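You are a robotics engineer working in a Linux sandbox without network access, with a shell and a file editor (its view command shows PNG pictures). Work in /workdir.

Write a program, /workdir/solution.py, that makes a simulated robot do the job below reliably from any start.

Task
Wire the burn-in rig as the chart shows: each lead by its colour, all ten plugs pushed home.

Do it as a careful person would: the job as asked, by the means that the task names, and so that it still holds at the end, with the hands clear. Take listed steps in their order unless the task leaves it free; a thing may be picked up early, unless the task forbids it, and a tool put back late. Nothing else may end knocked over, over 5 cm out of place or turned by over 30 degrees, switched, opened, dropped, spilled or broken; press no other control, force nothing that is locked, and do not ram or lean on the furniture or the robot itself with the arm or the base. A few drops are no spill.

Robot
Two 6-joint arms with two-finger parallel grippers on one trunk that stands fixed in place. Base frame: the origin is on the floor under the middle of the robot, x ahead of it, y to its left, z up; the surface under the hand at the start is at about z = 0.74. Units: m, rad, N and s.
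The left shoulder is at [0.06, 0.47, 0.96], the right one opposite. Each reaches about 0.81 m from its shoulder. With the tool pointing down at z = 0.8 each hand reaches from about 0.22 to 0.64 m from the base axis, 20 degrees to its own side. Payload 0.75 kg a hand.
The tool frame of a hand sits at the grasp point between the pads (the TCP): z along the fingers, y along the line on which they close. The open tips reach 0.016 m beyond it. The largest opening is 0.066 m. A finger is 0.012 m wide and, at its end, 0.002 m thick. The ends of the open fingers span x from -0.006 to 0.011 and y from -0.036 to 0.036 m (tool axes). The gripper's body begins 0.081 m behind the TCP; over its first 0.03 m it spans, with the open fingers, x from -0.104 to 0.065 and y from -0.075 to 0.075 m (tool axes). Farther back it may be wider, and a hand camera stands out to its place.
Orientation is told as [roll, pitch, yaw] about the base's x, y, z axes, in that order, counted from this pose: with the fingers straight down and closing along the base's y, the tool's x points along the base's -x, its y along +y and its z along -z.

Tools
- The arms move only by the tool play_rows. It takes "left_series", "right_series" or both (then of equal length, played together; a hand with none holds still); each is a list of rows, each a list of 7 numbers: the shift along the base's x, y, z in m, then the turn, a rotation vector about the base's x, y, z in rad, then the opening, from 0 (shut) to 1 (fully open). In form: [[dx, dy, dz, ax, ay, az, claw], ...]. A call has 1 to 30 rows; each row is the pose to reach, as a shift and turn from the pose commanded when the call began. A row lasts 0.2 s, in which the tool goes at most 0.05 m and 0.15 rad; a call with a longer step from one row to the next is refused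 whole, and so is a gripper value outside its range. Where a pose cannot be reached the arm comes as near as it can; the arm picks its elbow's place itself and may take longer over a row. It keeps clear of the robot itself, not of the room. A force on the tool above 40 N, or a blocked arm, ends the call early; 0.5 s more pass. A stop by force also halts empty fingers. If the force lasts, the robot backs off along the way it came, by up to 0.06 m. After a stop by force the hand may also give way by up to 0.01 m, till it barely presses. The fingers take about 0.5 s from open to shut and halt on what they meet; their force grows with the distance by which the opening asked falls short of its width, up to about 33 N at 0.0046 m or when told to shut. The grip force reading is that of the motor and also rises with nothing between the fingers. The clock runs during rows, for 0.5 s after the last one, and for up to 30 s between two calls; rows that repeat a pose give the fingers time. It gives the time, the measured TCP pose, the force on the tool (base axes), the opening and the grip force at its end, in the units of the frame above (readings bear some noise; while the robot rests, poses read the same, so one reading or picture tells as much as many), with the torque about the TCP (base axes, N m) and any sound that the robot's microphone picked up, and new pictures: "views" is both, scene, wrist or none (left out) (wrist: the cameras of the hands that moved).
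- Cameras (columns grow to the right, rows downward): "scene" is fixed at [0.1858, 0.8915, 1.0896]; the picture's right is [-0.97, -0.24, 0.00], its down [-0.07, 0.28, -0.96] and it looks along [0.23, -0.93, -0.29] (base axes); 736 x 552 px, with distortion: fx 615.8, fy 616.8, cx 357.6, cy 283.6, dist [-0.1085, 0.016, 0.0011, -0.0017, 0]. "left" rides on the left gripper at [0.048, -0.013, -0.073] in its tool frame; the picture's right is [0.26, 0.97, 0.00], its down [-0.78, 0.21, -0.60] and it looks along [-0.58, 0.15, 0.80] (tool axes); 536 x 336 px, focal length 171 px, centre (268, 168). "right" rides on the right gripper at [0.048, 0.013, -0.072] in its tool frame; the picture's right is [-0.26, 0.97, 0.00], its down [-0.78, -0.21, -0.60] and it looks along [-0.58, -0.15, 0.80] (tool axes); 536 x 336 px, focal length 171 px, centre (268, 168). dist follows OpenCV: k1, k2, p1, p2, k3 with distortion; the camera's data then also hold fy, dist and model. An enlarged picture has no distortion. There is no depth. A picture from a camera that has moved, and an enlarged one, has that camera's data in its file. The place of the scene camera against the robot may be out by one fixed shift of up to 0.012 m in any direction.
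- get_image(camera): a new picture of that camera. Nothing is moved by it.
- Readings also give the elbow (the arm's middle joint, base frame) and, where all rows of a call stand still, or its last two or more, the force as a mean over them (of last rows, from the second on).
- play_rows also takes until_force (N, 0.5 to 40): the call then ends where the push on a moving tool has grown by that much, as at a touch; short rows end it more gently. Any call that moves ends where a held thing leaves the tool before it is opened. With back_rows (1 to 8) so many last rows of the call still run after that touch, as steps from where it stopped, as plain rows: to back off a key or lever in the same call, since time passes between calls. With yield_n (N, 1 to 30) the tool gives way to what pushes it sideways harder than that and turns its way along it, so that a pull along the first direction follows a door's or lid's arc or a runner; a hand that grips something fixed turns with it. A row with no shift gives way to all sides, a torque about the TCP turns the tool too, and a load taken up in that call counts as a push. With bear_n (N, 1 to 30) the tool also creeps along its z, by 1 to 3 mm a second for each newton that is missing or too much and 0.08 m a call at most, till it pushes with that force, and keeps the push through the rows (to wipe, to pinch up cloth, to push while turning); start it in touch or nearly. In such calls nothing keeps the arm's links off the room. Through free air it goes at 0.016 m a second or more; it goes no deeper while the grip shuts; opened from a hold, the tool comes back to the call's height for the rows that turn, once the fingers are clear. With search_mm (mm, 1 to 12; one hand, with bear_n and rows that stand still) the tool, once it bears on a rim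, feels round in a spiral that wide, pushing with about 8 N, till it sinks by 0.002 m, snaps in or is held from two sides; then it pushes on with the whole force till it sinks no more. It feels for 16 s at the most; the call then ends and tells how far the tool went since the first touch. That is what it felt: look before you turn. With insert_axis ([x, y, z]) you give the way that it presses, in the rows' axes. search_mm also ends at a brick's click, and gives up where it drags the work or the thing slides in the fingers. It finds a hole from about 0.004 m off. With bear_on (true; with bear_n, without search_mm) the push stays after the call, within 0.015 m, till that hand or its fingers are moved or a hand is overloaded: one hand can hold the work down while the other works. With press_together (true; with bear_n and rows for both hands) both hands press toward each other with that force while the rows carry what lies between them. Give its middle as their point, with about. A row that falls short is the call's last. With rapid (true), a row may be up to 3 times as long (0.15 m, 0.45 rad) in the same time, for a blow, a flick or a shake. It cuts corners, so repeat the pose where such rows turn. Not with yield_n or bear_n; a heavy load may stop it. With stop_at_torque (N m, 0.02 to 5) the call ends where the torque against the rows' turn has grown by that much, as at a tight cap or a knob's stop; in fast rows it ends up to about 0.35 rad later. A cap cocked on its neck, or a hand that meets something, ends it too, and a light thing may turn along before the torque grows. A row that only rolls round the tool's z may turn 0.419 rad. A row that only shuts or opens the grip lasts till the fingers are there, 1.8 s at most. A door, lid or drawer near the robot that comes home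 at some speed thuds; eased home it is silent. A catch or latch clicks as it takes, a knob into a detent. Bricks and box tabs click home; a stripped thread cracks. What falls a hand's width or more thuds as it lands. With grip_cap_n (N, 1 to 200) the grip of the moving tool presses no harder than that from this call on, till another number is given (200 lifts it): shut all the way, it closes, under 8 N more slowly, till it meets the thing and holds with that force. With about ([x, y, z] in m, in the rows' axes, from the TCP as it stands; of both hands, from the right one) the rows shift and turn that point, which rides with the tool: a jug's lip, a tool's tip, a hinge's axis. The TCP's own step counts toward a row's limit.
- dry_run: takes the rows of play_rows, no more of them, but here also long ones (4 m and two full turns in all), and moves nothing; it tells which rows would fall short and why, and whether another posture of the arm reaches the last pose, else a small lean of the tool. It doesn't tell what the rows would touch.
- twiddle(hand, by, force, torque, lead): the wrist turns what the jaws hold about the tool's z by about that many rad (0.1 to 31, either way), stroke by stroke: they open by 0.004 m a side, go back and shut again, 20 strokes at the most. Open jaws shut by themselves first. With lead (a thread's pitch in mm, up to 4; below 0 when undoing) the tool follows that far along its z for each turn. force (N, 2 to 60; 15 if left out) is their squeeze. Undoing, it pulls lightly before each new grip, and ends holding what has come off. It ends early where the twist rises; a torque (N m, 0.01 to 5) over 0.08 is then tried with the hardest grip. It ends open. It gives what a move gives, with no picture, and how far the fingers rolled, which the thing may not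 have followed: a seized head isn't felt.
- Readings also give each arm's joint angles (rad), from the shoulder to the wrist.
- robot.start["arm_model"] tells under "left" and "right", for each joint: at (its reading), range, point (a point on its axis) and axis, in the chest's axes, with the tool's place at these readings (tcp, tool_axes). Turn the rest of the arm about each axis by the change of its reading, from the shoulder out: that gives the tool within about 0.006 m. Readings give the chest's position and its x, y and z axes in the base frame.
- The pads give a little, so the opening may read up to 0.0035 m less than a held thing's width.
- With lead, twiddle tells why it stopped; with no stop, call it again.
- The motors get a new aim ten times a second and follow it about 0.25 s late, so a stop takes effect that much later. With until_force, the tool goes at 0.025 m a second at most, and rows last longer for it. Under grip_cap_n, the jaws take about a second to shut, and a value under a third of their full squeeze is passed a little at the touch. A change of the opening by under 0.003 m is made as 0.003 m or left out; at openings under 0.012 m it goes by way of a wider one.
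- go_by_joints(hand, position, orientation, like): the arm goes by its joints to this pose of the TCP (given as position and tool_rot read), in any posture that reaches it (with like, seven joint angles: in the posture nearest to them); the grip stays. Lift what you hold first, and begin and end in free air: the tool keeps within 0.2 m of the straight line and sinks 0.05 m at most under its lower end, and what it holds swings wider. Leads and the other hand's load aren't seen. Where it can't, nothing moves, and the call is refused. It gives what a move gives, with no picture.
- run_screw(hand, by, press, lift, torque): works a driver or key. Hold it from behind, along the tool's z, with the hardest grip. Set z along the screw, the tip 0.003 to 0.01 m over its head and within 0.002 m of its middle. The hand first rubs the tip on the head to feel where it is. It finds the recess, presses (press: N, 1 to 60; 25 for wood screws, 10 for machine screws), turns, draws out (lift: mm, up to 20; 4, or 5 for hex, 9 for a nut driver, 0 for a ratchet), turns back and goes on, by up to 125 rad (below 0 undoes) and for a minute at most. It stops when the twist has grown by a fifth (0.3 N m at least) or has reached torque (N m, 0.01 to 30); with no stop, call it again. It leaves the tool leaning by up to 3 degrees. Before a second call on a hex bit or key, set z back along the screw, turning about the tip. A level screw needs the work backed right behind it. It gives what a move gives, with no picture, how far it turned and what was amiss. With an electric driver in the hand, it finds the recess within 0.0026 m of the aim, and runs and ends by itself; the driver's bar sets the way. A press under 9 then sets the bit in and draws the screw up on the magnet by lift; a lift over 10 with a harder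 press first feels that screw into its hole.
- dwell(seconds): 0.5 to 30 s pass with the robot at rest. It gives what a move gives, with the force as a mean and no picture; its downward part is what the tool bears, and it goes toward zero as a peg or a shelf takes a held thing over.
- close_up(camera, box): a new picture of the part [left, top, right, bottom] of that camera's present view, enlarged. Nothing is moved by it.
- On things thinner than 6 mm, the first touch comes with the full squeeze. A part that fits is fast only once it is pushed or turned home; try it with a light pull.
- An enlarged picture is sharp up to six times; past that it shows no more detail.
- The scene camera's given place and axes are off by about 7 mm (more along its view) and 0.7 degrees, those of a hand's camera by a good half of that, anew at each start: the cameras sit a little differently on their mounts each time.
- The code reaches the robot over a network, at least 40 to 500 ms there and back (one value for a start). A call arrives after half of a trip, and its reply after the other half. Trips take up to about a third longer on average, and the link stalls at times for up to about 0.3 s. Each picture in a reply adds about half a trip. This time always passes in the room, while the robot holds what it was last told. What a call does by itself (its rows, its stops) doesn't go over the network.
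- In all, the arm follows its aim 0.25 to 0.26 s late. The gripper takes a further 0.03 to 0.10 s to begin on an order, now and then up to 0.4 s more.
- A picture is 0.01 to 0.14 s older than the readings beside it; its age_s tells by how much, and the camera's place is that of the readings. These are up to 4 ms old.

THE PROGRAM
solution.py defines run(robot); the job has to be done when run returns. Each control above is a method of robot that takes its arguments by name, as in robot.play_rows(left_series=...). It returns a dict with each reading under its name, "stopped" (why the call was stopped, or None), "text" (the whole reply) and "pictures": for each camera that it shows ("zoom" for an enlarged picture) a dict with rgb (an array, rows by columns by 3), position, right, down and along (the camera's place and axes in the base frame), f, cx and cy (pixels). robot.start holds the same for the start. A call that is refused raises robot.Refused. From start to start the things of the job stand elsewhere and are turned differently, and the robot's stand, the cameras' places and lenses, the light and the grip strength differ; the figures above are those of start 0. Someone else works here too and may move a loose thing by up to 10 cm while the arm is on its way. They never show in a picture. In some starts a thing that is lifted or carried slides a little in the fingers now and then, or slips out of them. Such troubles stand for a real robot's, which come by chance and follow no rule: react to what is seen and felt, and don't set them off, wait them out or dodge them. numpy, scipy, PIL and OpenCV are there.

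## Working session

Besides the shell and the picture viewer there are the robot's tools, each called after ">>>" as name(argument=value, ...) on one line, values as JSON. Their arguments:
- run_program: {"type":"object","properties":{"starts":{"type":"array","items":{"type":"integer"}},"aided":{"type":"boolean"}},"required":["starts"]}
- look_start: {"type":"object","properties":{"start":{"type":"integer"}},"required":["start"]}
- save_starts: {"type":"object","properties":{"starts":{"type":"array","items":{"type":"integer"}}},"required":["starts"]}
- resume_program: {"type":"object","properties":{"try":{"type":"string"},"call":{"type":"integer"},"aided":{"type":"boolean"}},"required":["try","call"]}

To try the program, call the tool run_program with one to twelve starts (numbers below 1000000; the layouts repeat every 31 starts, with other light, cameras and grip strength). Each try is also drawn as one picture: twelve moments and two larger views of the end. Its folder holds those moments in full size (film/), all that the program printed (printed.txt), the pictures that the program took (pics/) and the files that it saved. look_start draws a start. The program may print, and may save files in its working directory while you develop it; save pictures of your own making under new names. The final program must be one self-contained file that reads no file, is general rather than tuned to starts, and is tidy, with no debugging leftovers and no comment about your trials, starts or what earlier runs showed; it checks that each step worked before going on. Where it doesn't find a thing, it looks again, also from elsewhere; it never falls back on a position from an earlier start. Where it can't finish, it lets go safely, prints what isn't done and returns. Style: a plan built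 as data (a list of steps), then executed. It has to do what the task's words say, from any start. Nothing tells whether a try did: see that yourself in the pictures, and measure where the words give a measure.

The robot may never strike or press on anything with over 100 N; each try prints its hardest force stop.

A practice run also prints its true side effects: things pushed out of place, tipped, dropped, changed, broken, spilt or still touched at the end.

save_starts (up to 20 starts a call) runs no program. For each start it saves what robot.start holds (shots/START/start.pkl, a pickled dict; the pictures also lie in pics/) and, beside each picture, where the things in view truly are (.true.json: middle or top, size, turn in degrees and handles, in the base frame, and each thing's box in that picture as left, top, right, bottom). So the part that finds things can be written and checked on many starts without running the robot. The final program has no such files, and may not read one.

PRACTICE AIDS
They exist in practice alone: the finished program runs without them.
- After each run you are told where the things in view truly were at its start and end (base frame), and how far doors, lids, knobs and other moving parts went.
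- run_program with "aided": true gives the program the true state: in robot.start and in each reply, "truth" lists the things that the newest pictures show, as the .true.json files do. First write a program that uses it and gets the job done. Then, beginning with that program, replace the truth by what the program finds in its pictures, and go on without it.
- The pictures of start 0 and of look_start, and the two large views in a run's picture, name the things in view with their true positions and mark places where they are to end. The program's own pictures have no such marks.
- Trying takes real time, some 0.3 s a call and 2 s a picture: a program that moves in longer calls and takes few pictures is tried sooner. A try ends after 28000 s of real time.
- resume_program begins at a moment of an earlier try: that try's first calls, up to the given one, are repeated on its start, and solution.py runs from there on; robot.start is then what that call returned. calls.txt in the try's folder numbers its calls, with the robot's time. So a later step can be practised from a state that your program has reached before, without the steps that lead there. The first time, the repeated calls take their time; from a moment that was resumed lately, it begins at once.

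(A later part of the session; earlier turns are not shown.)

```bash
cd /workdir && cat src/a_base.py src/c_arm.py
```

```text
import collections
import itertools
import math
import re  # DEV

import cv2
import numpy as np
from scipy.spatial.transform import Rotation

MM = 0.001
TABLE = 0.74
X, Y, Z = np.eye(3)
trace = lambda *a: None  # DEV


# ---------------------------------------------------------------- poses

def unit(v):
    return v / np.maximum(np.linalg.norm(v, axis=-1, keepdims=True), 1e-12)


def turn(vector):
    return cv2.Rodrigues(np.asarray(vector, float))[0]


def turn_of(matrix):
    return Rotation.from_matrix(matrix).as_rotvec()


def pose(place=(0, 0, 0), axes=None):
    out = np.eye(4)
    out[:3, 3] = place
    if axes is not None:
        out[:3, :3] = axes
    return out


def inverse(frame):
    return pose(-frame[:3, :3].T @ frame[:3, 3], frame[:3, :3].T)


def carry(frame, points):
    return np.asarray(points, float) @ frame[:3, :3].T + frame[:3, 3]


def shifted(frame, shift):
    return pose(frame[:3, 3] + shift, frame[:3, :3])


def nudged(frame, step, pivot=None):
    """The frame shifted by step[:3] and turned by step[3:] about the pivot (its own origin if none)."""
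    pivot = frame[:3, 3] if pivot is None else pivot
    spin = turn(step[3:])
    return pose(pivot + spin @ (frame[:3, 3] - pivot) + step[:3], spin @ frame[:3, :3])


def step_between(start, end, pivot=None):
    """The step for which nudged(start, step, pivot) is end."""
    pivot = start[:3, 3] if pivot is None else pivot
    spin = end[:3, :3] @ start[:3, :3].T
    return np.r_[end[:3, 3] - pivot - spin @ (start[:3, 3] - pivot), turn_of(spin)]


def tool_axes(heading, lean=0.0):
    """Fingers down, the camera looking along the heading, the tips leaning that way."""
    return turn(heading * Z) @ turn(-lean * Y) @ np.diag([-1.0, 1.0, -1.0])


def heading_of(vector):
    return math.atan2(vector[1], vector[0])


def wrapped(angle):
    return (angle + math.pi) % (2 * math.pi) - math.pi


# ---------------------------------------------------------------- pictures

class Picture:
    """One image with its lens; points are given in the camera's own axes."""

    def __init__(self, data):
        self.rgb = np.asarray(data['rgb'], np.float32)
        self.grey = self.rgb.mean(2)
        self.focal = float(data['f'])
        self.centre = np.array([data['cx'], data['cy']], float) - 0.5
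        self.size = np.array(self.grey.shape[::-1])
        axes = np.array([data['right'], data['down'], data['along']], float).T
        self.stated = pose(data['position'], Rotation.from_matrix(axes).as_matrix())

    def pixels(self, points):
        return points[..., :2] / np.maximum(points[..., 2:], 1e-3) * self.focal + self.centre

    def rays(self, pixels):
        flat = (np.asarray(pixels, float) - self.centre) / self.focal
        return np.concatenate([flat, np.ones_like(flat[..., :1])], -1)

    def shows(self, points, margin=0.0):
        pixels = self.pixels(points)
        return (points[..., 2] > 0.02) & ((pixels >= margin) & (pixels <= self.size - 1 - margin)).all(-1)


def sample(image, pixels):
    pixels = np.asarray(pixels, np.float32)
    return cv2.remap(image, pixels[..., 0], pixels[..., 1], cv2.INTER_LINEAR, borderMode=cv2.BORDER_REPLICATE)


def flattened(picture, camera, corner, across, down, size):
    """The picture redrawn on the plane corner + column * across + row * down, and where it covers it."""
    lens = np.array([[picture.focal, 0, picture.centre[0]], [0, picture.focal, picture.centre[1]], [0, 0, 1]])
    warp = lens @ camera[:3, :3].T @ np.c_[across, down, corner - camera[:3, 3]]
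    image = cv2.warpPerspective(picture.rgb, warp, size, flags=cv2.INTER_LINEAR | cv2.WARP_INVERSE_MAP)
    seen = cv2.warpPerspective(np.ones(picture.grey.shape, np.uint8), warp, size,
                               flags=cv2.INTER_NEAREST | cv2.WARP_INVERSE_MAP)
    depth = warp[2, 0] * np.arange(size[0]) + warp[2, 1] * np.arange(size[1])[:, None] + warp[2, 2]
    seen = (seen > 0) & (depth > 0)
    return image * seen[..., None], seen


def nearest_edges(image, pixels, normals, reach, least):
    """How far along each normal the image rises most steeply, and whether it rises by at least that much."""
    steps = np.arange(-int(reach) - 2, int(reach) + 3, dtype=float)
    line = pixels[:, None] + normals[:, None] * steps[:, None]
    side = normals[:, None, ::-1] * [0.7, -0.7]
    profile = (sample(image, line - side) + sample(image, line) + sample(image, line + side)) / 3
    rise = profile[:, 2:] - profile[:, :-2]
    peak = (rise[:, 1:-1] >= rise[:, :-2]) & (rise[:, 1:-1] >= rise[:, 2:])
    best = np.argmax(np.where(peak, rise[:, 1:-1], 0) / (1 + (steps[2:-2] / (reach + 0.5)) ** 2), 1)
    rows = np.arange(len(best))
    before, top, after = rise[rows, best], rise[rows, best + 1], rise[rows, best + 2]
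    fraction = 0.5 * (before - after) / np.minimum(before - 2 * top + after, -1e-6)
    return steps[2:-2][best] + np.clip(fraction, -0.5, 0.5), peak[rows, best] & (top > least)


def fit_camera(prior, pivot, spread, measure, reaches, guess=None):
    """Refine the camera's pose against a model until the model's edges lie on the picture's.

    measure(camera, reach) yields (picture, model points, normals, offsets, weights).  spread is the prior's
    information matrix about the pivot.  Returns the pose, the information that the pictures gave, and the
    number of edge points that agree.
    """
    camera, gained, agreeing = prior if guess is None else guess, np.zeros((6, 6)), 0
    for reach in reaches:
        slopes, misses, weights, widths = [], [], [], []
        for picture, points, normals, offsets, weight in measure(camera, reach):
            local = carry(inverse(camera), points)
            scale = picture.focal / local[:, 2]
            pull = np.c_[normals, -(normals * local[:, :2]).sum(1) / local[:, 2]] * scale[:, None] @ camera[:3, :3].T
            slopes.append(-np.c_[pull, np.cross(points - pivot, pull)])
            misses.append(offsets)
            weights.append(weight / (0.3 ** 2 + (0.15 * MM * scale) ** 2))
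            widths.append(np.maximum(0.8, 0.35 * reach * scale))
        if not slopes:
            return prior, np.zeros((6, 6)), 0
        slopes, misses, weights, widths = map(np.concatenate, (slopes, misses, weights, widths))
        moved, step = step_between(prior, camera, pivot), np.zeros(6)
        for _ in range(5):
            left = (misses - slopes @ step) / widths
            trust = weights / (1 + left ** 2) ** 2
            gained = slopes.T @ (slopes * trust[:, None])
            step = np.linalg.solve(gained + spread, slopes.T @ (trust * misses) - spread @ moved)
        camera, agreeing = nudged(camera, step, pivot), int((abs(left) < 1).sum())
    return camera, gained, agreeing


def likely_poses(picture, camera, pivot, doubt, points, grain, agreement, keep=3):
    """Camera poses within the doubt that suit the picture best, tried in steps of about `grain` pixels."""
    pixels = picture.pixels(carry(inverse(camera), points))
    root = np.linalg.cholesky(doubt)
    slopes = np.stack([(picture.pixels(carry(inverse(nudged(camera, 0.01 * step, pivot)), points)) - pixels).ravel()
                       for step in root.T]) / 0.01
    modes, sizes, _ = np.linalg.svd(slopes / math.sqrt(len(points)), full_matrices=False)
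    counts = np.minimum(2.5 * sizes[:4] / (1.5 * grain), [15, 15, 3, 1]).round().astype(int)
    grids = [np.linspace(-2.5, 2.5, 2 * count + 1) if count else [0.0] for count in counts]
    trials = np.stack(np.meshgrid(*grids), -1).reshape(-1, 4) @ modes[:, :4].T
    score = agreement(pixels + (trials @ slopes).reshape(len(trials), -1, 2), grain) - 0.004 * (trials ** 2).sum(1)
    return [nudged(camera, root @ trials[index], pivot) for index in np.argsort(-score)[:keep]]
from b_rig import *
# ---------------------------------------------------------------- arms

JOINTS = [0, 1, 3, 4, 5, 6]
FULL_GAP = 66 * MM
# What is unknown of an arm: six joint offsets, a shift of its readings, and the seat of its camera.
ARM_SPREAD = np.r_[0.025, 0.012, 0.012, 0.06, 0.04, 0.06, [1.5 * MM] * 3, [6 * MM] * 3, [0.008] * 3]
SIGHTING_NOISE = np.diag([(0.3 * MM) ** 2] * 3 + [0.002 ** 2] * 3)


def loosened(information, times=1):
    """The information that is left once the noise of a sighting is allowed for."""
    return np.linalg.solve(np.eye(6) + information @ SIGHTING_NOISE * times, information)


def twists(axes, points, pivot):
    """The steps about the pivot that unit turns about these lines make, as columns."""
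    return np.c_[np.cross(axes, pivot - points), axes].T


class Arm:
    """One arm.  Its poses are the true ones in the rig's frame, unless they are called read or commanded."""

    def __init__(self, robot, side):
        self.robot, self.side, self.sign = robot, side, 1 if side == 'left' else -1
        model, chest = robot.start['arm_model'][side], pose(robot.start['chest position'])
        self.axes = unit(np.array(model['axis'], float)[JOINTS])
        self.points = carry(chest, np.array(model['point'])[JOINTS])
        self.zero = np.array(model['at'])[JOINTS]
        self.limits = np.array(model['range'])[JOINTS]
        self.flange = chest @ pose(model['tcp'], Rotation.from_matrix(np.transpose(model['tool_axes'])).as_matrix())
        self.span = np.linalg.norm(self.points[[2, 4]] - self.points[[1, 2]], axis=1).sum()
        self.errors = np.zeros(len(ARM_SPREAD))
        self.base = np.eye(4)
        self.take(robot.start)
        self.command, self.opening = self.read, FULL_GAP
        self.lens = Picture(robot.start['pictures'][side])
        self.stated_seat = inverse(self.read) @ self.lens.stated
        self.table = np.full(3, 150.0)

    def take(self, reply):
        axes = Rotation.from_euler('xyz', reply[self.side + '_tool_rot']).as_matrix() @ tool_axes(0)
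        self.read = pose(reply[self.side + '_position'], axes)
        self.joints = np.array(reply[self.side + '_joint angles'])[JOINTS]
        self.gap = reply[self.side + '_finger_gap']
        self.force = np.array(reply.get(self.side + '_mean force', reply[self.side + '_wrist_force']))
        self.reply = reply

    def chain(self, joints):
        """The joints' axes, points on them, and the tool, in the base frame."""
        frame, axes, points = np.eye(4), [], []
        for axis, point, angle in zip(self.axes, self.points, joints - self.zero):
            axes.append(frame[:3, :3] @ axis)
            points.append(carry(frame, point))
            spin = turn(axis * angle)
            frame = frame @ pose(point - spin @ point, spin)
        return np.array(axes), np.array(points), frame @ self.flange

    def true_tool(self, joints, read):
        correction = self.chain(joints + self.errors[:6])[2] @ inverse(self.chain(joints)[2])
        return self.base @ shifted(correction @ read, self.errors[6:9])

    @property
    def tool(self):
        return self.true_tool(self.joints, self.read)

    @property
    def seat(self):
        return nudged(self.stated_seat, self.errors[9:])

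    @property
    def camera(self):
        return self.tool @ self.seat

    def solve(self, goal, spare=0.0):
        """The joint angles that put the tool at a goal in the base frame, or None."""
        wrist = carry(goal @ inverse(self.flange), self.points[4]) - self.points[1]
        if np.linalg.norm(wrist) > self.span - spare:
            return None
        bearing = heading_of(wrist)
        joints = self.zero.copy()
        joints[0] += (bearing - heading_of(self.points[4] - self.points[1])) * self.axes[0, 2]
        joints[5] = wrapped(heading_of(goal[:3, 1]) - math.pi / 2 - bearing) * self.sign
        for _ in range(30):
            axes, points, tool = self.chain(joints)
            miss = step_between(tool, goal)
            if abs(miss).max() < 2e-5:
                inside = (joints > self.limits[:, 0] + 0.1) & (joints < self.limits[:, 1] - 0.1)
                return joints if inside.all() else None
            slopes = twists(axes, points, tool[:3, 3])
            step = np.linalg.solve(slopes.T @ slopes + 1e-5 * np.eye(6), slopes.T @ miss)
            joints += step / max(1.0, abs(step).max() / 0.4)
        return None

    def joints_for(self, target, spare=0.0):
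        """What the joints read when the tool truly is at the target, or None if it is out of reach."""
        joints = self.solve(shifted(inverse(self.base) @ target, -self.errors[6:9]), spare)
        return None if joints is None else joints - self.errors[:6]

    def play(self, commands, rest=1, **options):
        """Run through the commanded poses and stay at the last one for some rows; False if it was stopped."""
        commands = list(commands) + commands[-1:] * rest
        for first in range(0, len(commands), 20):
            part = commands[first:first + 20]
            rows = [[*map(float, step_between(self.command, command)), self.opening / FULL_GAP] for command in part]
            self.take(self.robot.play_rows(**{self.side + '_series': rows}, **options))
            self.command = part[-1]
            if self.reply['stopped']:
                self.command = self.read
                return False
        return True

    def line(self, start, end, pace):
        step = step_between(start, end)
        count = max(1, math.ceil(np.linalg.norm(step[:3]) / pace), math.ceil(np.linalg.norm(step[3:]) / 0.13))
        return [nudged(start, step * (row + 1) / count) for row in range(count)]

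    def within_reach(self, target):
        """The joint angles for the target, drawn toward the shoulder as far as need be, or None."""
        inward = unit(carry(self.base, self.points[1]) - target[:3, 3]) * [1, 1, 0]
        tries = (self.joints_for(shifted(target, inward * draw)) for draw in np.arange(0, 0.1, 0.01))
        return next((joints for joints in tries if joints is not None), None)

    def travel(self, *targets, pace=0.04):
        """Go through the targets on straight lines, turning the way that the joints allow."""
        self.command = nudged(self.command, 0.3 * step_between(self.command, self.read))
        commands, start = [self.command], self.joints
        for target in targets:
            end = self.within_reach(target)
            if end is None:
                return False
            origin, goal = commands[-1][:3, 3], self.chain(end)[2][:3, 3]
            count = 1 + int(abs(end - start).max() / 1.5)
            for part in np.arange(1, count + 1) / count:
                axes = self.chain(start + (end - start) * part)[2][:3, :3]
                commands += self.line(commands[-1], pose(origin + (goal - origin) * part, axes), pace)
            start = end
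        return self.play(commands[1:], rest=2)

    def shift(self, step, pace=0.02, **options):
        """Move the commanded pose by a step in the rig's frame."""
        change = (np.reshape(step, (2, 3)) @ self.base[:3, :3]).ravel()
        return self.play(self.line(self.command, nudged(self.command, change), pace), **options)

    def settle(self, target, within=1.0 * MM, tries=4):
        """Correct the command until the soft joints have brought the tool to the target."""
        for _ in range(tries):
            miss = step_between(self.tool, target)
            if np.linalg.norm(miss[:3]) < within and np.linalg.norm(miss[3:]) < within / 0.06:
                return True
            if not self.shift(0.85 * miss):
                return False
        return False

    def grip(self, gap):
        self.opening = gap
        return self.play([self.command], rest=4)

    def look(self):
        reply = self.robot.get_image(camera=self.side)
        return Picture(reply['pictures'][self.side])

    def zoom(self, points):
        """An enlarged picture of the part of the wide one that holds the points."""
        lens = self.lens
        pixels = np.clip(lens.pixels(carry(inverse(self.camera), points)), 0, lens.size)
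        low, high = pixels.min(0) - 4, pixels.max(0) + 4
        half = lens.size / 2 * np.clip(((high - low) / lens.size).max(), 1 / 6, 1)
        middle = np.clip((low + high) / 2, half, lens.size - half)
        reply = self.robot.close_up(camera=self.side, box=[*map(float, middle - half), *map(float, middle + half)])
        return Picture(reply['pictures']['zoom'])


class Calibration:
    """Where the rig stands and how each arm misreads itself, fitted to all sightings of the rig's print."""

    def __init__(self, arms):
        self.arms, self.sightings = arms, []
        self.values = np.zeros(4 + len(arms) * len(ARM_SPREAD))
        self.prior = np.diag(np.r_[1, 1, 3 * MM, 1, np.tile(ARM_SPREAD, len(arms))] ** -2.0)
        self.pull = np.zeros(len(self.values))
        self.covariance = np.linalg.inv(self.prior)
        self.spread_out()

    def columns(self, arm):
        return 4 + len(ARM_SPREAD) * self.arms.index(arm) + np.arange(len(ARM_SPREAD))

    def spread_out(self):
        for arm in self.arms:
            arm.base = inverse(pose(self.values[:3] + TABLE * Z, turn(self.values[3] * Z)))
            arm.errors = self.values[self.columns(arm)]

    def place_rig(self, rig):
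        self.values[:4] = [*rig[:2, 3], 0, heading_of(rig[:3, 0])]
        self.spread_out()

    def predict(self, arm, joints, read, pivot):
        """The camera's pose, and how it moves about the pivot with each unknown."""
        tool = arm.true_tool(joints, read)
        camera, spin = tool @ arm.seat, arm.base[:3, :3]
        axes, points, _ = arm.chain(joints + arm.errors[:6])
        slopes = np.zeros((6, len(self.values)))
        slopes[:3, :3], slopes[:, 3:4] = -spin, twists(-Z[None], np.zeros(3), pivot)
        slopes[:, self.columns(arm)] = np.c_[
            twists(axes @ spin.T, carry(arm.base, points), pivot), np.r_[spin, np.zeros((3, 3))],
            np.r_[tool[:3, :3], np.zeros((3, 3))], twists(tool[:3, :3].T, camera[:3, 3], pivot)]
        return camera, slopes

    def doubt(self, arm, pivot):
        slopes = self.predict(arm, arm.joints, arm.read, pivot)[1]
        return slopes @ self.covariance @ slopes.T + SIGHTING_NOISE

    def add_sighting(self, arm, camera, information, pivot):
        self.sightings.append((arm, arm.joints, arm.read, camera, loosened(information), pivot))
        self.refit()

    def add_seat(self, arm, seat, information):
        columns = self.columns(arm)[9:]
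        self.prior[np.ix_(columns, columns)] += information
        self.pull[columns] += information @ step_between(arm.stated_seat, seat)
        self.refit()

    def refit(self):
        for _ in range(3):
            normal, push = self.prior.copy(), self.pull - self.prior @ self.values
            for arm, joints, read, seen, information, pivot in self.sightings:
                camera, slopes = self.predict(arm, joints, read, pivot)
                miss = step_between(camera, seen, pivot)
                weight = information / (1 + miss @ information @ miss / 30)
                normal += slopes.T @ weight @ slopes
                push += slopes.T @ weight @ miss
            self.covariance = np.linalg.inv(normal)
            self.values += self.covariance @ push
            self.spread_out()
```

```bash
cd /workdir && cat src/h_job.py
```

```text
from g_plan import *
# ---------------------------------------------------------------- the job

CLEAR_HEIGHT = 0.14
CARRY_HEIGHT = 0.085
PLUG_BOX = corners([-0.05, -0.022, -0.012], [0.02, 0.022, 0.012])


def viewpoint(arm, target, distance, heading, lean):
    """The tool's pose for which the target lies amid the part of the picture that the fingers leave clear."""
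    axes = tool_axes(heading, lean)
    return pose(target - axes @ (arm.seat[:3, 3] + distance * unit(np.array([-0.16, 0, 1]))), axes)


def raised(frame, height):
    return shifted(frame, max(0, height - frame[2, 3]) * Z)


def slide(shift):
    return np.r_[shift, 0, 0, 0]


class Job:
    def __init__(self, robot):
        self.arms = [Arm(robot, side) for side in ('left', 'right')]
        self.calibration = Calibration(self.arms)
        self.busy = None
        self.chart, self.seated, self.plugs = {}, {}, []
        self.cords = {colour: np.zeros(MAP_SIZE, np.float32) for colour in TINTS}
        self.fresh = np.zeros(MAP_SIZE, bool)

    # ------------------------------------------------------------ moving about

    def park(self, arm):
        arm.travel(raised(arm.tool, CLEAR_HEIGHT) if arm is self.busy else arm.tool,
                   arm.base @ pose([0.3, 0.45 * arm.sign, 1.0], tool_axes(0)))
        self.busy = None if arm is self.busy else self.busy
        return True

    def withdraw(self, arm):
        """Let go of anything that is still held, close to the table, and park."""
        if arm.opening == 0:
            if arm.gap > 1 * MM and arm.tool[0, 3] < -0.03:
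                arm.shift(slide(-arm.tool[2, 3] * Z), 0.01, until_force=4)
            self.let_go(arm, min(FULL_GAP, arm.gap + 8 * MM))
        return self.park(arm)

    def go(self, arm, target, height=CLEAR_HEIGHT, pace=0.04):
        """Rise, go across and come down to the target, once the other arm is out of the way."""
        if self.busy not in (None, arm):
            self.park(self.busy)
        self.busy, start = arm, arm.tool
        while height < 0.2:
            step = step_between(raised(start, height), raised(target, height))
            if all(clearance(arm, nudged(raised(start, height), part * step), arm.gap, ()) > 5 * MM
                   for part in np.linspace(0, 1, 12)):
                break
            height += 0.015
        return arm.travel(raised(start, height), raised(target, height), target, pace=pace)

    def lower(self, arm, target):
        """Come down to the target or to a touch; how far above the target the tool then is."""
        arm.settle(shifted(target, 17 * MM * Z), 0.8 * MM, 6)
        for _ in range(5):
            miss = step_between(arm.tool, target)
            if miss[2] > -1 * MM:
                break
            if not arm.shift(miss * [0.6, 0.6, 1, 0.6, 0.6, 0.6] - slide(1.5 * MM * Z), 5 * MM, rest=0, until_force=4):
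                break
        return arm.tool[2, 3] - target[2, 3]

    # ------------------------------------------------------------ knowing where the hands are

    def sight(self, arm, pictures):
        """Correct the calibration by the rig's print in these pictures."""
        pivot = arm.tool[:3, 3]
        unhidden = past_fingers(arm.seat, arm.gap, carry(inverse(arm.camera), RIG_EDGES[0]))
        camera, information, share = sight_rig(pictures, arm.camera, pivot, self.calibration.doubt(arm, pivot), unhidden)
        trace('sight', share, step_between(arm.camera, camera, pivot) / MM)  # DEV
        if share > 0.55:
            self.calibration.add_sighting(arm, camera, information, pivot)
        return share > 0.55

    def find_camera(self, arm):
        """Measure how the camera sits on the hand, from the fingers in its picture."""
        for y in (0.25, 0.35, 0.15):
            self.go(arm, arm.base @ pose([0.33, y * arm.sign, 0.86], tool_axes(1.3 * arm.sign, -0.1)), 0)
            views = []
            for gap in (20 * MM, FULL_GAP):
                arm.grip(gap)
                views.append((arm.look(), arm.gap))
            seat, information, agreeing = find_seat(views, arm.stated_seat)
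            trace('seat', agreeing, step_between(arm.stated_seat, seat) / MM)  # DEV
            if agreeing > 100:
                self.calibration.add_seat(arm, seat, loosened(information, 2))
                return True
        return False

    def find_rig(self, arm):
        """Find the rig by the source's label, then sight its print from several sides."""
        pivot, doubt = np.array([0.03, 0, RIG_TOP]), np.diag(np.array([0.004, 0.004, 0.008, 0.035, 0.035, 0.025]) ** 2)
        for y, distance, lean in ((0.02, 0.3, 0.5), (0.1, 0.34, 0.4), (-0.06, 0.36, 0.55)):
            self.go(arm, arm.base @ viewpoint(arm, np.array([0.52, y * arm.sign, 0.8]), distance, 0, lean), 0)
            wide, in_base = arm.look(), inverse(arm.base) @ arm.camera
            rig, _ = search_rig(wide, in_base)
            pictures = [wide, arm.zoom(carry(arm.base @ rig, corners([0, -0.11, 0.03], [0.11, 0.11, RIG_TOP])))]
            camera, share = inverse(rig) @ in_base, 0.0
            for _ in range(3):
                unhidden = past_fingers(arm.seat, arm.gap, carry(inverse(camera), RIG_EDGES[0]))
                camera, information, share = sight_rig(pictures, camera, pivot, doubt, unhidden)
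            trace('lock', share)  # DEV
            if share > 0.75:
                break
        else:
            return False
        if not self.calibration.sightings:
            self.calibration.place_rig(rig)
        self.calibration.add_sighting(arm, camera, loosened(information, 25), pivot)
        sighted = 0
        for y, distance, heading, lean in ((0.03, 0.17, -0.3, 0.6), (0.25, 0.16, 0.1, 0.5), (0.2, 0.2, 0.9, 0.3)):
            self.go(arm, viewpoint(arm, np.array([0, y * arm.sign, 0.045]), distance, heading * arm.sign, lean), 0)
            sighted += self.sight(arm, [arm.look()])
        return sighted >= 2

    # ------------------------------------------------------------ looking for plugs

    def hidden(self, arm, picture):
        return lambda local: behind_fingers(picture, arm.seat, arm.gap, local)

    def lying_plugs(self, arm, picture, colours, level=0.0, slack=0.5):
        table, camera = table_colour(picture, arm.camera), arm.camera
        arm.table = arm.table if table is None else table
        plugs, maps, seen = find_plugs(picture, camera, arm.table, self.hidden(arm, picture), colours, level, slack)

        def is_seated(plug):
            ray = unit(plug.middle - camera[:3, 3])
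            return any(np.linalg.norm(np.cross(socket_place(socket) - BODY_LENGTH / 2 * X - camera[:3, 3], ray)) < 0.012
                       for socket, colour in self.seated.items() if colour == plug.colour)

        return [plug for plug in plugs if not is_seated(plug)], maps, seen

    def look_down(self, y, x=0.355, on_boxes=False):
        """Look at a strip of the table from above, and note the plugs and cords in it."""
        target = np.array([x, np.clip(carry(inverse(self.arms[0].base), y * Y)[1], -0.55, 0.55), TABLE])
        arm = self.busy if self.busy and abs(target[1]) < 0.06 else self.arms[int(target[1] < 0)]
        arm.opening = FULL_GAP
        self.go(arm, arm.base @ viewpoint(arm, target, 0.42, 1.57 * arm.sign, -0.16))
        picture = arm.zoom(carry(arm.base, target + np.outer([-0.2, 0.2], X) + 0.08 * on_boxes * X))
        self.sight(arm, [picture])
        plugs, maps, seen = self.lying_plugs(arm, picture, list(TINTS))
        for colour, strength in maps.items():
            self.cords[colour][seen] = strength[seen] > 0.6
        self.fresh |= seen
        if on_boxes:
            plugs += self.lying_plugs(arm, picture, list(TINTS), RIG_TOP)[0]
        for plug in plugs:
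            self.plugs = [known for known in self.plugs if known.colour != plug.colour
                          or np.linalg.norm(known.middle - plug.middle) > 0.03] + [plug]
        return plugs

    def sweep(self, ys, enough, **options):
        for y in ys:
            if enough():
                break
            self.look_down(y, **options)

    def survey(self, arm):
        """Look over the arm's half of the table."""
        middle = carry(arm.base, [0.355, 0, TABLE])[1]
        self.sweep(middle + arm.sign * np.array([0.05, 0.18, 0.31, 0.44]), lambda: False)
        return True

    def find(self, colour, count):
        """Search the whole table, and then the boxes' tops, until so many free plugs of the colour are known."""
        def enough():
            return sum(plug.colour == colour for plug in self.plugs) >= count

        side = self.busy.sign if self.busy else 1
        self.sweep(side * np.arange(0.55, -0.56, -0.11), enough, x=0.39, on_boxes=True)
        self.sweep(side * np.arange(-0.5, 0.51, 0.125), enough, x=0.3)
        return enough()

    def complete_survey(self):
        return all([self.find(colour, 2) for colour in self.chart])

    def open_work(self):
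        """The (colour, socket, plug's place) of the plugs that are not yet home, in the order of work."""
        if self.seated:
            for colour, sockets in self.chart.items():
                self.plugs = [plug for plug in self.plugs if plug.colour != colour]
                self.find(colour, sum(socket not in self.seated for socket in sockets))
        return wiring_order({colour: [socket for socket in sockets if socket not in self.seated]
                             for colour, sockets in self.chart.items()}, self.plugs)

    def locate(self, colour, place):
        """The free plug of this colour that lies nearest the place where it was last seen, or None."""
        self.plugs = [plug for plug in self.plugs if plug.colour != colour]
        if place is not None:
            for shift in (0, 0.1, -0.1):
                self.look_down(place[1] + shift, on_boxes=place[2] > 0.04)
                near = [plug for plug in self.plugs if plug.colour == colour and np.linalg.norm(plug.middle - place) < 0.15]
                if near:
                    return min(near, key=lambda plug: np.linalg.norm(plug.middle - place))
        self.find(colour, 2 - list(self.seated.values()).count(colour))
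        return min((plug for plug in self.plugs if plug.colour == colour), default=None,
                   key=lambda plug: 0 if place is None else np.linalg.norm(plug.middle - place))

    def clutter(self, colour):
        return np.max([cord for other, cord in self.cords.items() if other != colour], 0)

    def measure_plug(self, arm, picture, colour, guess, doubt):
        """The plug's frame near the guessed one, and the share of its outline that agrees."""
        camera, _, share = fit_plug(picture, np.array(TINTS[colour]) * 150 / arm.table, shape_of(colour),
                                    inverse(guess) @ arm.camera, np.diag(np.square(doubt)), self.hidden(arm, picture))
        return arm.camera @ inverse(camera), share

    def measure_held(self, arm, colour, held):
        """How the plug sits in the fingers, as its frame in the tool's, or None if it isn't made out."""
        guess = arm.tool @ held
        picture = arm.zoom(carry(guess, PLUG_BOX))
        doubt = [2 * MM, 0.7 * MM, 2 * MM, 0.05 if shape_of(colour) is FLAT else 0.001, 0.1, 0.05]
        best = None, 0.0
        for pitch, along, up in sorted(itertools.product((0, 0.25, -0.25, 0.5, -0.5), (0, 6, -6), (0, 5, -5)),
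                                       key=lambda slip: np.abs(slip) @ [24, 1, 1.2]):
            slipped = guess @ nudged(np.eye(4), np.r_[along * MM, 0, up * MM, 0, pitch, 0], -BODY_LENGTH / 2 * X)
            best = max(best, self.measure_plug(arm, picture, colour, slipped, doubt), key=lambda fit: fit[1])
            if best[1] > 0.8:
                break
        trace('held', best[1], best[0] is not None and step_between(np.eye(4), inverse(guess) @ best[0]) / MM)  # DEV
        return inverse(arm.tool) @ best[0] if best[1] > 0.55 else None

    def at_socket(self, colour, socket):
        """Look at a socket from above; the plug that sticks in it, or None."""
        home, across = seated_frame(socket), carry(inverse(self.arms[0].base), socket_place(socket))[1]
        arm = self.busy if self.busy and abs(across) < 0.05 else self.arms[int(across < 0)]
        arm.opening = FULL_GAP
        for lean in (0.1, 0.4):
            self.go(arm, viewpoint(arm, carry(home, -BODY_LENGTH / 2 * X), 0.2, 0, lean), 0.12)
            picture = arm.zoom(carry(home, PLUG_BOX))
            fits = [self.measure_plug(arm, picture, colour, shifted(home, -out * X), [2 * MM, MM, MM, 0.03, 0.06, 0.06])
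                    for out in (0, 5 * MM)]
            frame, share = max(fits, key=lambda fit: fit[1])
            trace('at socket', socket, share, step_between(home, frame) / MM)  # DEV
            if share > 0.65 and (abs(frame[:3, 3] - home[:3, 3]) < [10 * MM, 3 * MM, 5 * MM]).all():
                return Plug(colour, frame, share)
        return None

    def check(self, colour, socket):
        """Whether the plug that snapped into this socket is still home."""
        plug = self.at_socket(colour, socket) if socket in self.seated else None
        if plug is None or plug.frame[0, 3] < SEATED[0] - 2.5 * MM:
            self.seated.pop(socket, None)
        return socket in self.seated

    # ------------------------------------------------------------ the chart

    def read_chart(self, arm):
        """Read the chart from one place after another until its rows name every socket once."""
        votes = {colour: collections.Counter() for colour in TINTS}
        arm.opening = FULL_GAP
        for (distance, lean), y in itertools.product(((0.5, 0.85), (0.44, 0.72), (0.5, 1.0)), (-0.03, 0.07, -0.13, 0.17, -0.23)):
            middle = np.array([0.32, y, 0.115])
            self.go(arm, viewpoint(arm, middle, distance, -0.3 * arm.sign, lean), 0)
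            for colour, sockets in chart_rows(arm.zoom(middle + corners([-0.1, -0.22, -0.12], [0.1, 0.22, 0.12]))).items():
                votes[colour][sockets] += 1
            rows = {colour: count.most_common(1)[0][0] for colour, count in votes.items() if count}
            trace('chart', len(rows))  # DEV
            if sorted(sum(rows.values(), ())) == sorted(SOCKETS):
                self.chart = rows
                return True
        return False

    # ------------------------------------------------------------ handling plugs

    def holds(self, arm, width):
        return 0.55 * width - 1 * MM < arm.gap < width + 1 * MM

    def let_go(self, arm, opening):
        arm.grip(opening)
        arm.shift(slide(0.03 * unit(Z - arm.tool[:3, 2] * [0.5, 0.5, 0])))
        self.fresh[:] = False

    def look_closely(self, plug, grip):
        """Hover over the lying plug, turned for the grip, and see it anew; None if it is no longer there."""
        arm, axes = grip.arm, (plug.level @ grip.frame)[:3, :3]
        hover = pose(plug.middle + 0.085 * Z - 0.04 * axes[:, 2] * [1, 1, 0], axes)
        while clearance(arm, hover, FULL_GAP, self.seated) < 8 * MM and hover[2, 3] < 0.2:
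            hover = shifted(hover, 0.01 * Z)
        arm.opening = FULL_GAP
        if not self.go(arm, hover):
            return None
        picture = arm.zoom(carry(plug.level, PLUG_BOX * [1.5, 2, 1]))
        found = self.lying_plugs(arm, picture, [plug.colour], RIG_TOP * plug.on_box, 2.0)[0]
        return next((seen for seen in found if np.linalg.norm(seen.middle - plug.middle) < 12 * MM
                     and seen.frame[:3, 0] @ plug.frame[:3, 0] > 0.95), None)

    def pick(self, plug, grip, floor):
        """Take the plug with the finger tips at this height; its frame in the tool's, or None."""
        arm, target = grip.arm, shifted(plug.level, (floor + PLUG_HEIGHT - plug.level[2, 3]) * Z) @ grip.frame
        arm.opening = grip.opening
        self.go(arm, shifted(target, 0.022 * Z), target[2, 3] + 0.06, 0.02)
        above = self.lower(arm, target)
        trace('lowered', step_between(target, arm.tool) / MM)  # DEV
        if above < 9 * MM:
            held = inverse(arm.tool) @ plug.frame
            arm.grip(0)
            trace('gripped', arm.gap / MM)  # DEV
            if self.holds(arm, grip.width):
                nose = unit(held[:3, 0] * [1, 0, 1])
                side = Y * np.sign(held[1, 1])
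                return pose(held[:3, 3] * [1, 0, 1], np.c_[nose, side, np.cross(nose, side)])
        self.let_go(arm, grip.opening)
        return None

    def lay_down(self, grip, frame):
        """Lay the held plug on the table at this frame; about where it then lies, also if it slips on the way."""
        arm, target = grip.arm, shifted(frame @ grip.frame, 1 * MM * Z)
        if self.holds(arm, grip.width) and self.go(arm, shifted(target, 0.022 * Z), CARRY_HEIGHT, 0.02):
            self.lower(arm, target)
        trace('laid', arm.gap / MM, step_between(target, arm.tool) / MM)  # DEV
        place = carry(arm.tool @ inverse(grip.frame), -BODY_LENGTH / 2 * X) * [1, 1, 0]
        self.let_go(arm, grip.opening)
        return place

    def press(self, arm, force, width):
        """Feel the plug into the socket and push; whether it snapped home."""
        arm.play([arm.command], rest=2, bear_n=force, search_mm=width, insert_axis=[*map(float, arm.base[0, :3])])
        trace('press', force, width, str(arm.reply['stopped'])[28:50], arm.reply.get('heard'), arm.force, arm.gap / MM, re.findall('first touch: (.*)', arm.reply['text']))  # DEV
        return 'snap' in str(arm.reply.get('heard'))

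    def probe(self, arm, colour, held, home, tag):  # DEV
        pivot, wide = arm.tool[:3, 3], arm.look()  # DEV
        unhidden = past_fingers(arm.seat, arm.gap, carry(inverse(arm.camera), RIG_EDGES[0]))  # DEV
        camera, _, share = sight_rig([wide], arm.camera, pivot, np.diag(np.square([0.002] * 3 + [0.02] * 3)), unhidden)  # DEV
        now = self.measure_held(arm, colour, held)  # DEV
        if now is not None: trace('PROBE', tag, share, 'flex', step_between(arm.camera, camera, pivot) / MM, 'plug', step_between(home, camera @ inverse(arm.seat) @ now) / MM)  # DEV

    def insert(self, grip, colour, socket, held):
        """Carry the held plug to the socket and push it home; whether it snapped in."""
        arm, home, nose = grip.arm, seated_frame(socket), shape_of(colour).nose_length

        def before(distance, height=0.0):
            return shifted(home @ inverse(held), [-distance, 0, height])

        if not self.go(arm, before(0.045, 0.012), CARRY_HEIGHT, 0.025):
            return False
        for _ in range(4):
            for distance in (0.03, 0.018):
                self.sight(arm, [arm.look()])
                held = self.measure_held(arm, colour, held) if self.holds(arm, grip.width) else None
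                if held is None or not can_insert(arm, inverse(held), grip.width + 6 * MM, socket, self.seated):
                    return False
                arm.settle(before(distance), 1.5 * MM)
            for distance in nose + np.array([6, 4, 2.5, 2]) * MM:
                arm.shift(0.9 * step_between(arm.tool, before(distance)))
            trace('before', arm.side, step_between(home, arm.tool @ held) / MM)  # DEV
            width = int(np.random.default_rng().choice([3, 6]))  # DEV
            if self.press(arm, 20, width):
                self.probe(arm, colour, held, home, 'in')  # DEV
                return True
            trace('no snap', step_between(home, arm.tool @ held) / MM)  # DEV
            self.probe(arm, colour, held, home, 'out')  # DEV
            if (arm.tool @ held)[0, 3] > home[0, 3] - nose + 4 * MM and self.press(arm, 30, width):
                self.probe(arm, colour, held, home, 'in2')  # DEV
                return True
            arm.command = arm.read
            arm.shift(slide(-0.03 * X), 0.01)
        return False

    def place_for(self, plug, grip, socket, looks):
        """Where to lay a plug that can't go straight into its socket, with so many fresh looks at the place."""
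        ends = [socket_place(name) for name, colour in self.seated.items() if colour == plug.colour]
        ends += [other.middle for other in self.plugs if other.colour == plug.colour and other is not plug]
        anchor = ends[0] if ends else plug.middle
        tether = max(0.3, np.linalg.norm(plug.middle - anchor), np.linalg.norm(socket_place(socket) - anchor) + 0.06)
        for left in range(looks, -1, -1):
            frame = best_place(self.arms, plug, grip, socket, self.clutter(plug.colour), self.seated, anchor, tether)
            if frame is None or not left or sample(np.uint8(self.fresh), cells(carry(frame, PLUG_BOX))[None]).all():
                return frame
            self.look_down(frame[1, 3])

    def plug_in(self, colour, socket, place):
        """Bring the plug of this colour that was last seen at the place into the socket; whether it is home."""
        failed = []
        for _ in range(10):
            trace('TRY', colour, socket)  # DEV
            near = place is not None and np.linalg.norm(place[:2] - socket_place(socket)[:2] + [0.015, 0]) < 0.02
            sticking = self.at_socket(colour, socket) if near else None
            plug = sticking or self.locate(colour, place)
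            if plug is None:
                return False
            place, clutter = plug.middle, self.clutter(colour) * (not sticking)
            grip, cost = best_grip(grips(self.arms, plug.shape, not sticking), plug.level, socket, clutter, self.seated, failed)
            if grip is None:
                trace('NO GRIP', plug.frame[:3, 3] / MM, math.degrees(heading_of(plug.frame[:3, 0])))  # DEV
                return False
            arm, spot = grip.arm, None if grip.direct else self.place_for(plug, grip, socket, 2)
            trace('GRIP', plug.frame[:3, 3] / MM, math.degrees(heading_of(plug.frame[:3, 0])), grip.info, cost, spot is not None and (spot[:3, 3] / MM, math.degrees(heading_of(spot[:3, 0]))))  # DEV
            seen = sticking or (grip.direct or spot is not None) and self.look_closely(plug, grip)
            floor = plug.middle[2] - 8 * MM if sticking else RIG_TOP + 3 * MM if plug.on_box else -3 * MM
            held = self.pick(seen, grip, floor) if seen else None
            if held is None:
                trace('NOT PICKED', bool(seen))  # DEV
                failed.append(grip.kind)
                continue
            if sticking:
                arm.shift(slide(-0.03 * X), 0.01)
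            if grip.direct and self.insert(grip, colour, socket, held):
                self.let_go(arm, grip.width + 8 * MM)
                self.seated[socket] = colour
                trace('SEATED', socket)  # DEV
                return True
            if grip.direct:
                trace('INSERT FAILED', arm.gap / MM)  # DEV
                spot = self.place_for(plug, grip, socket, 0) if self.holds(arm, grip.width) else None
            place, failed = self.lay_down(grip, plug.level if spot is None else spot), []
        return False
```

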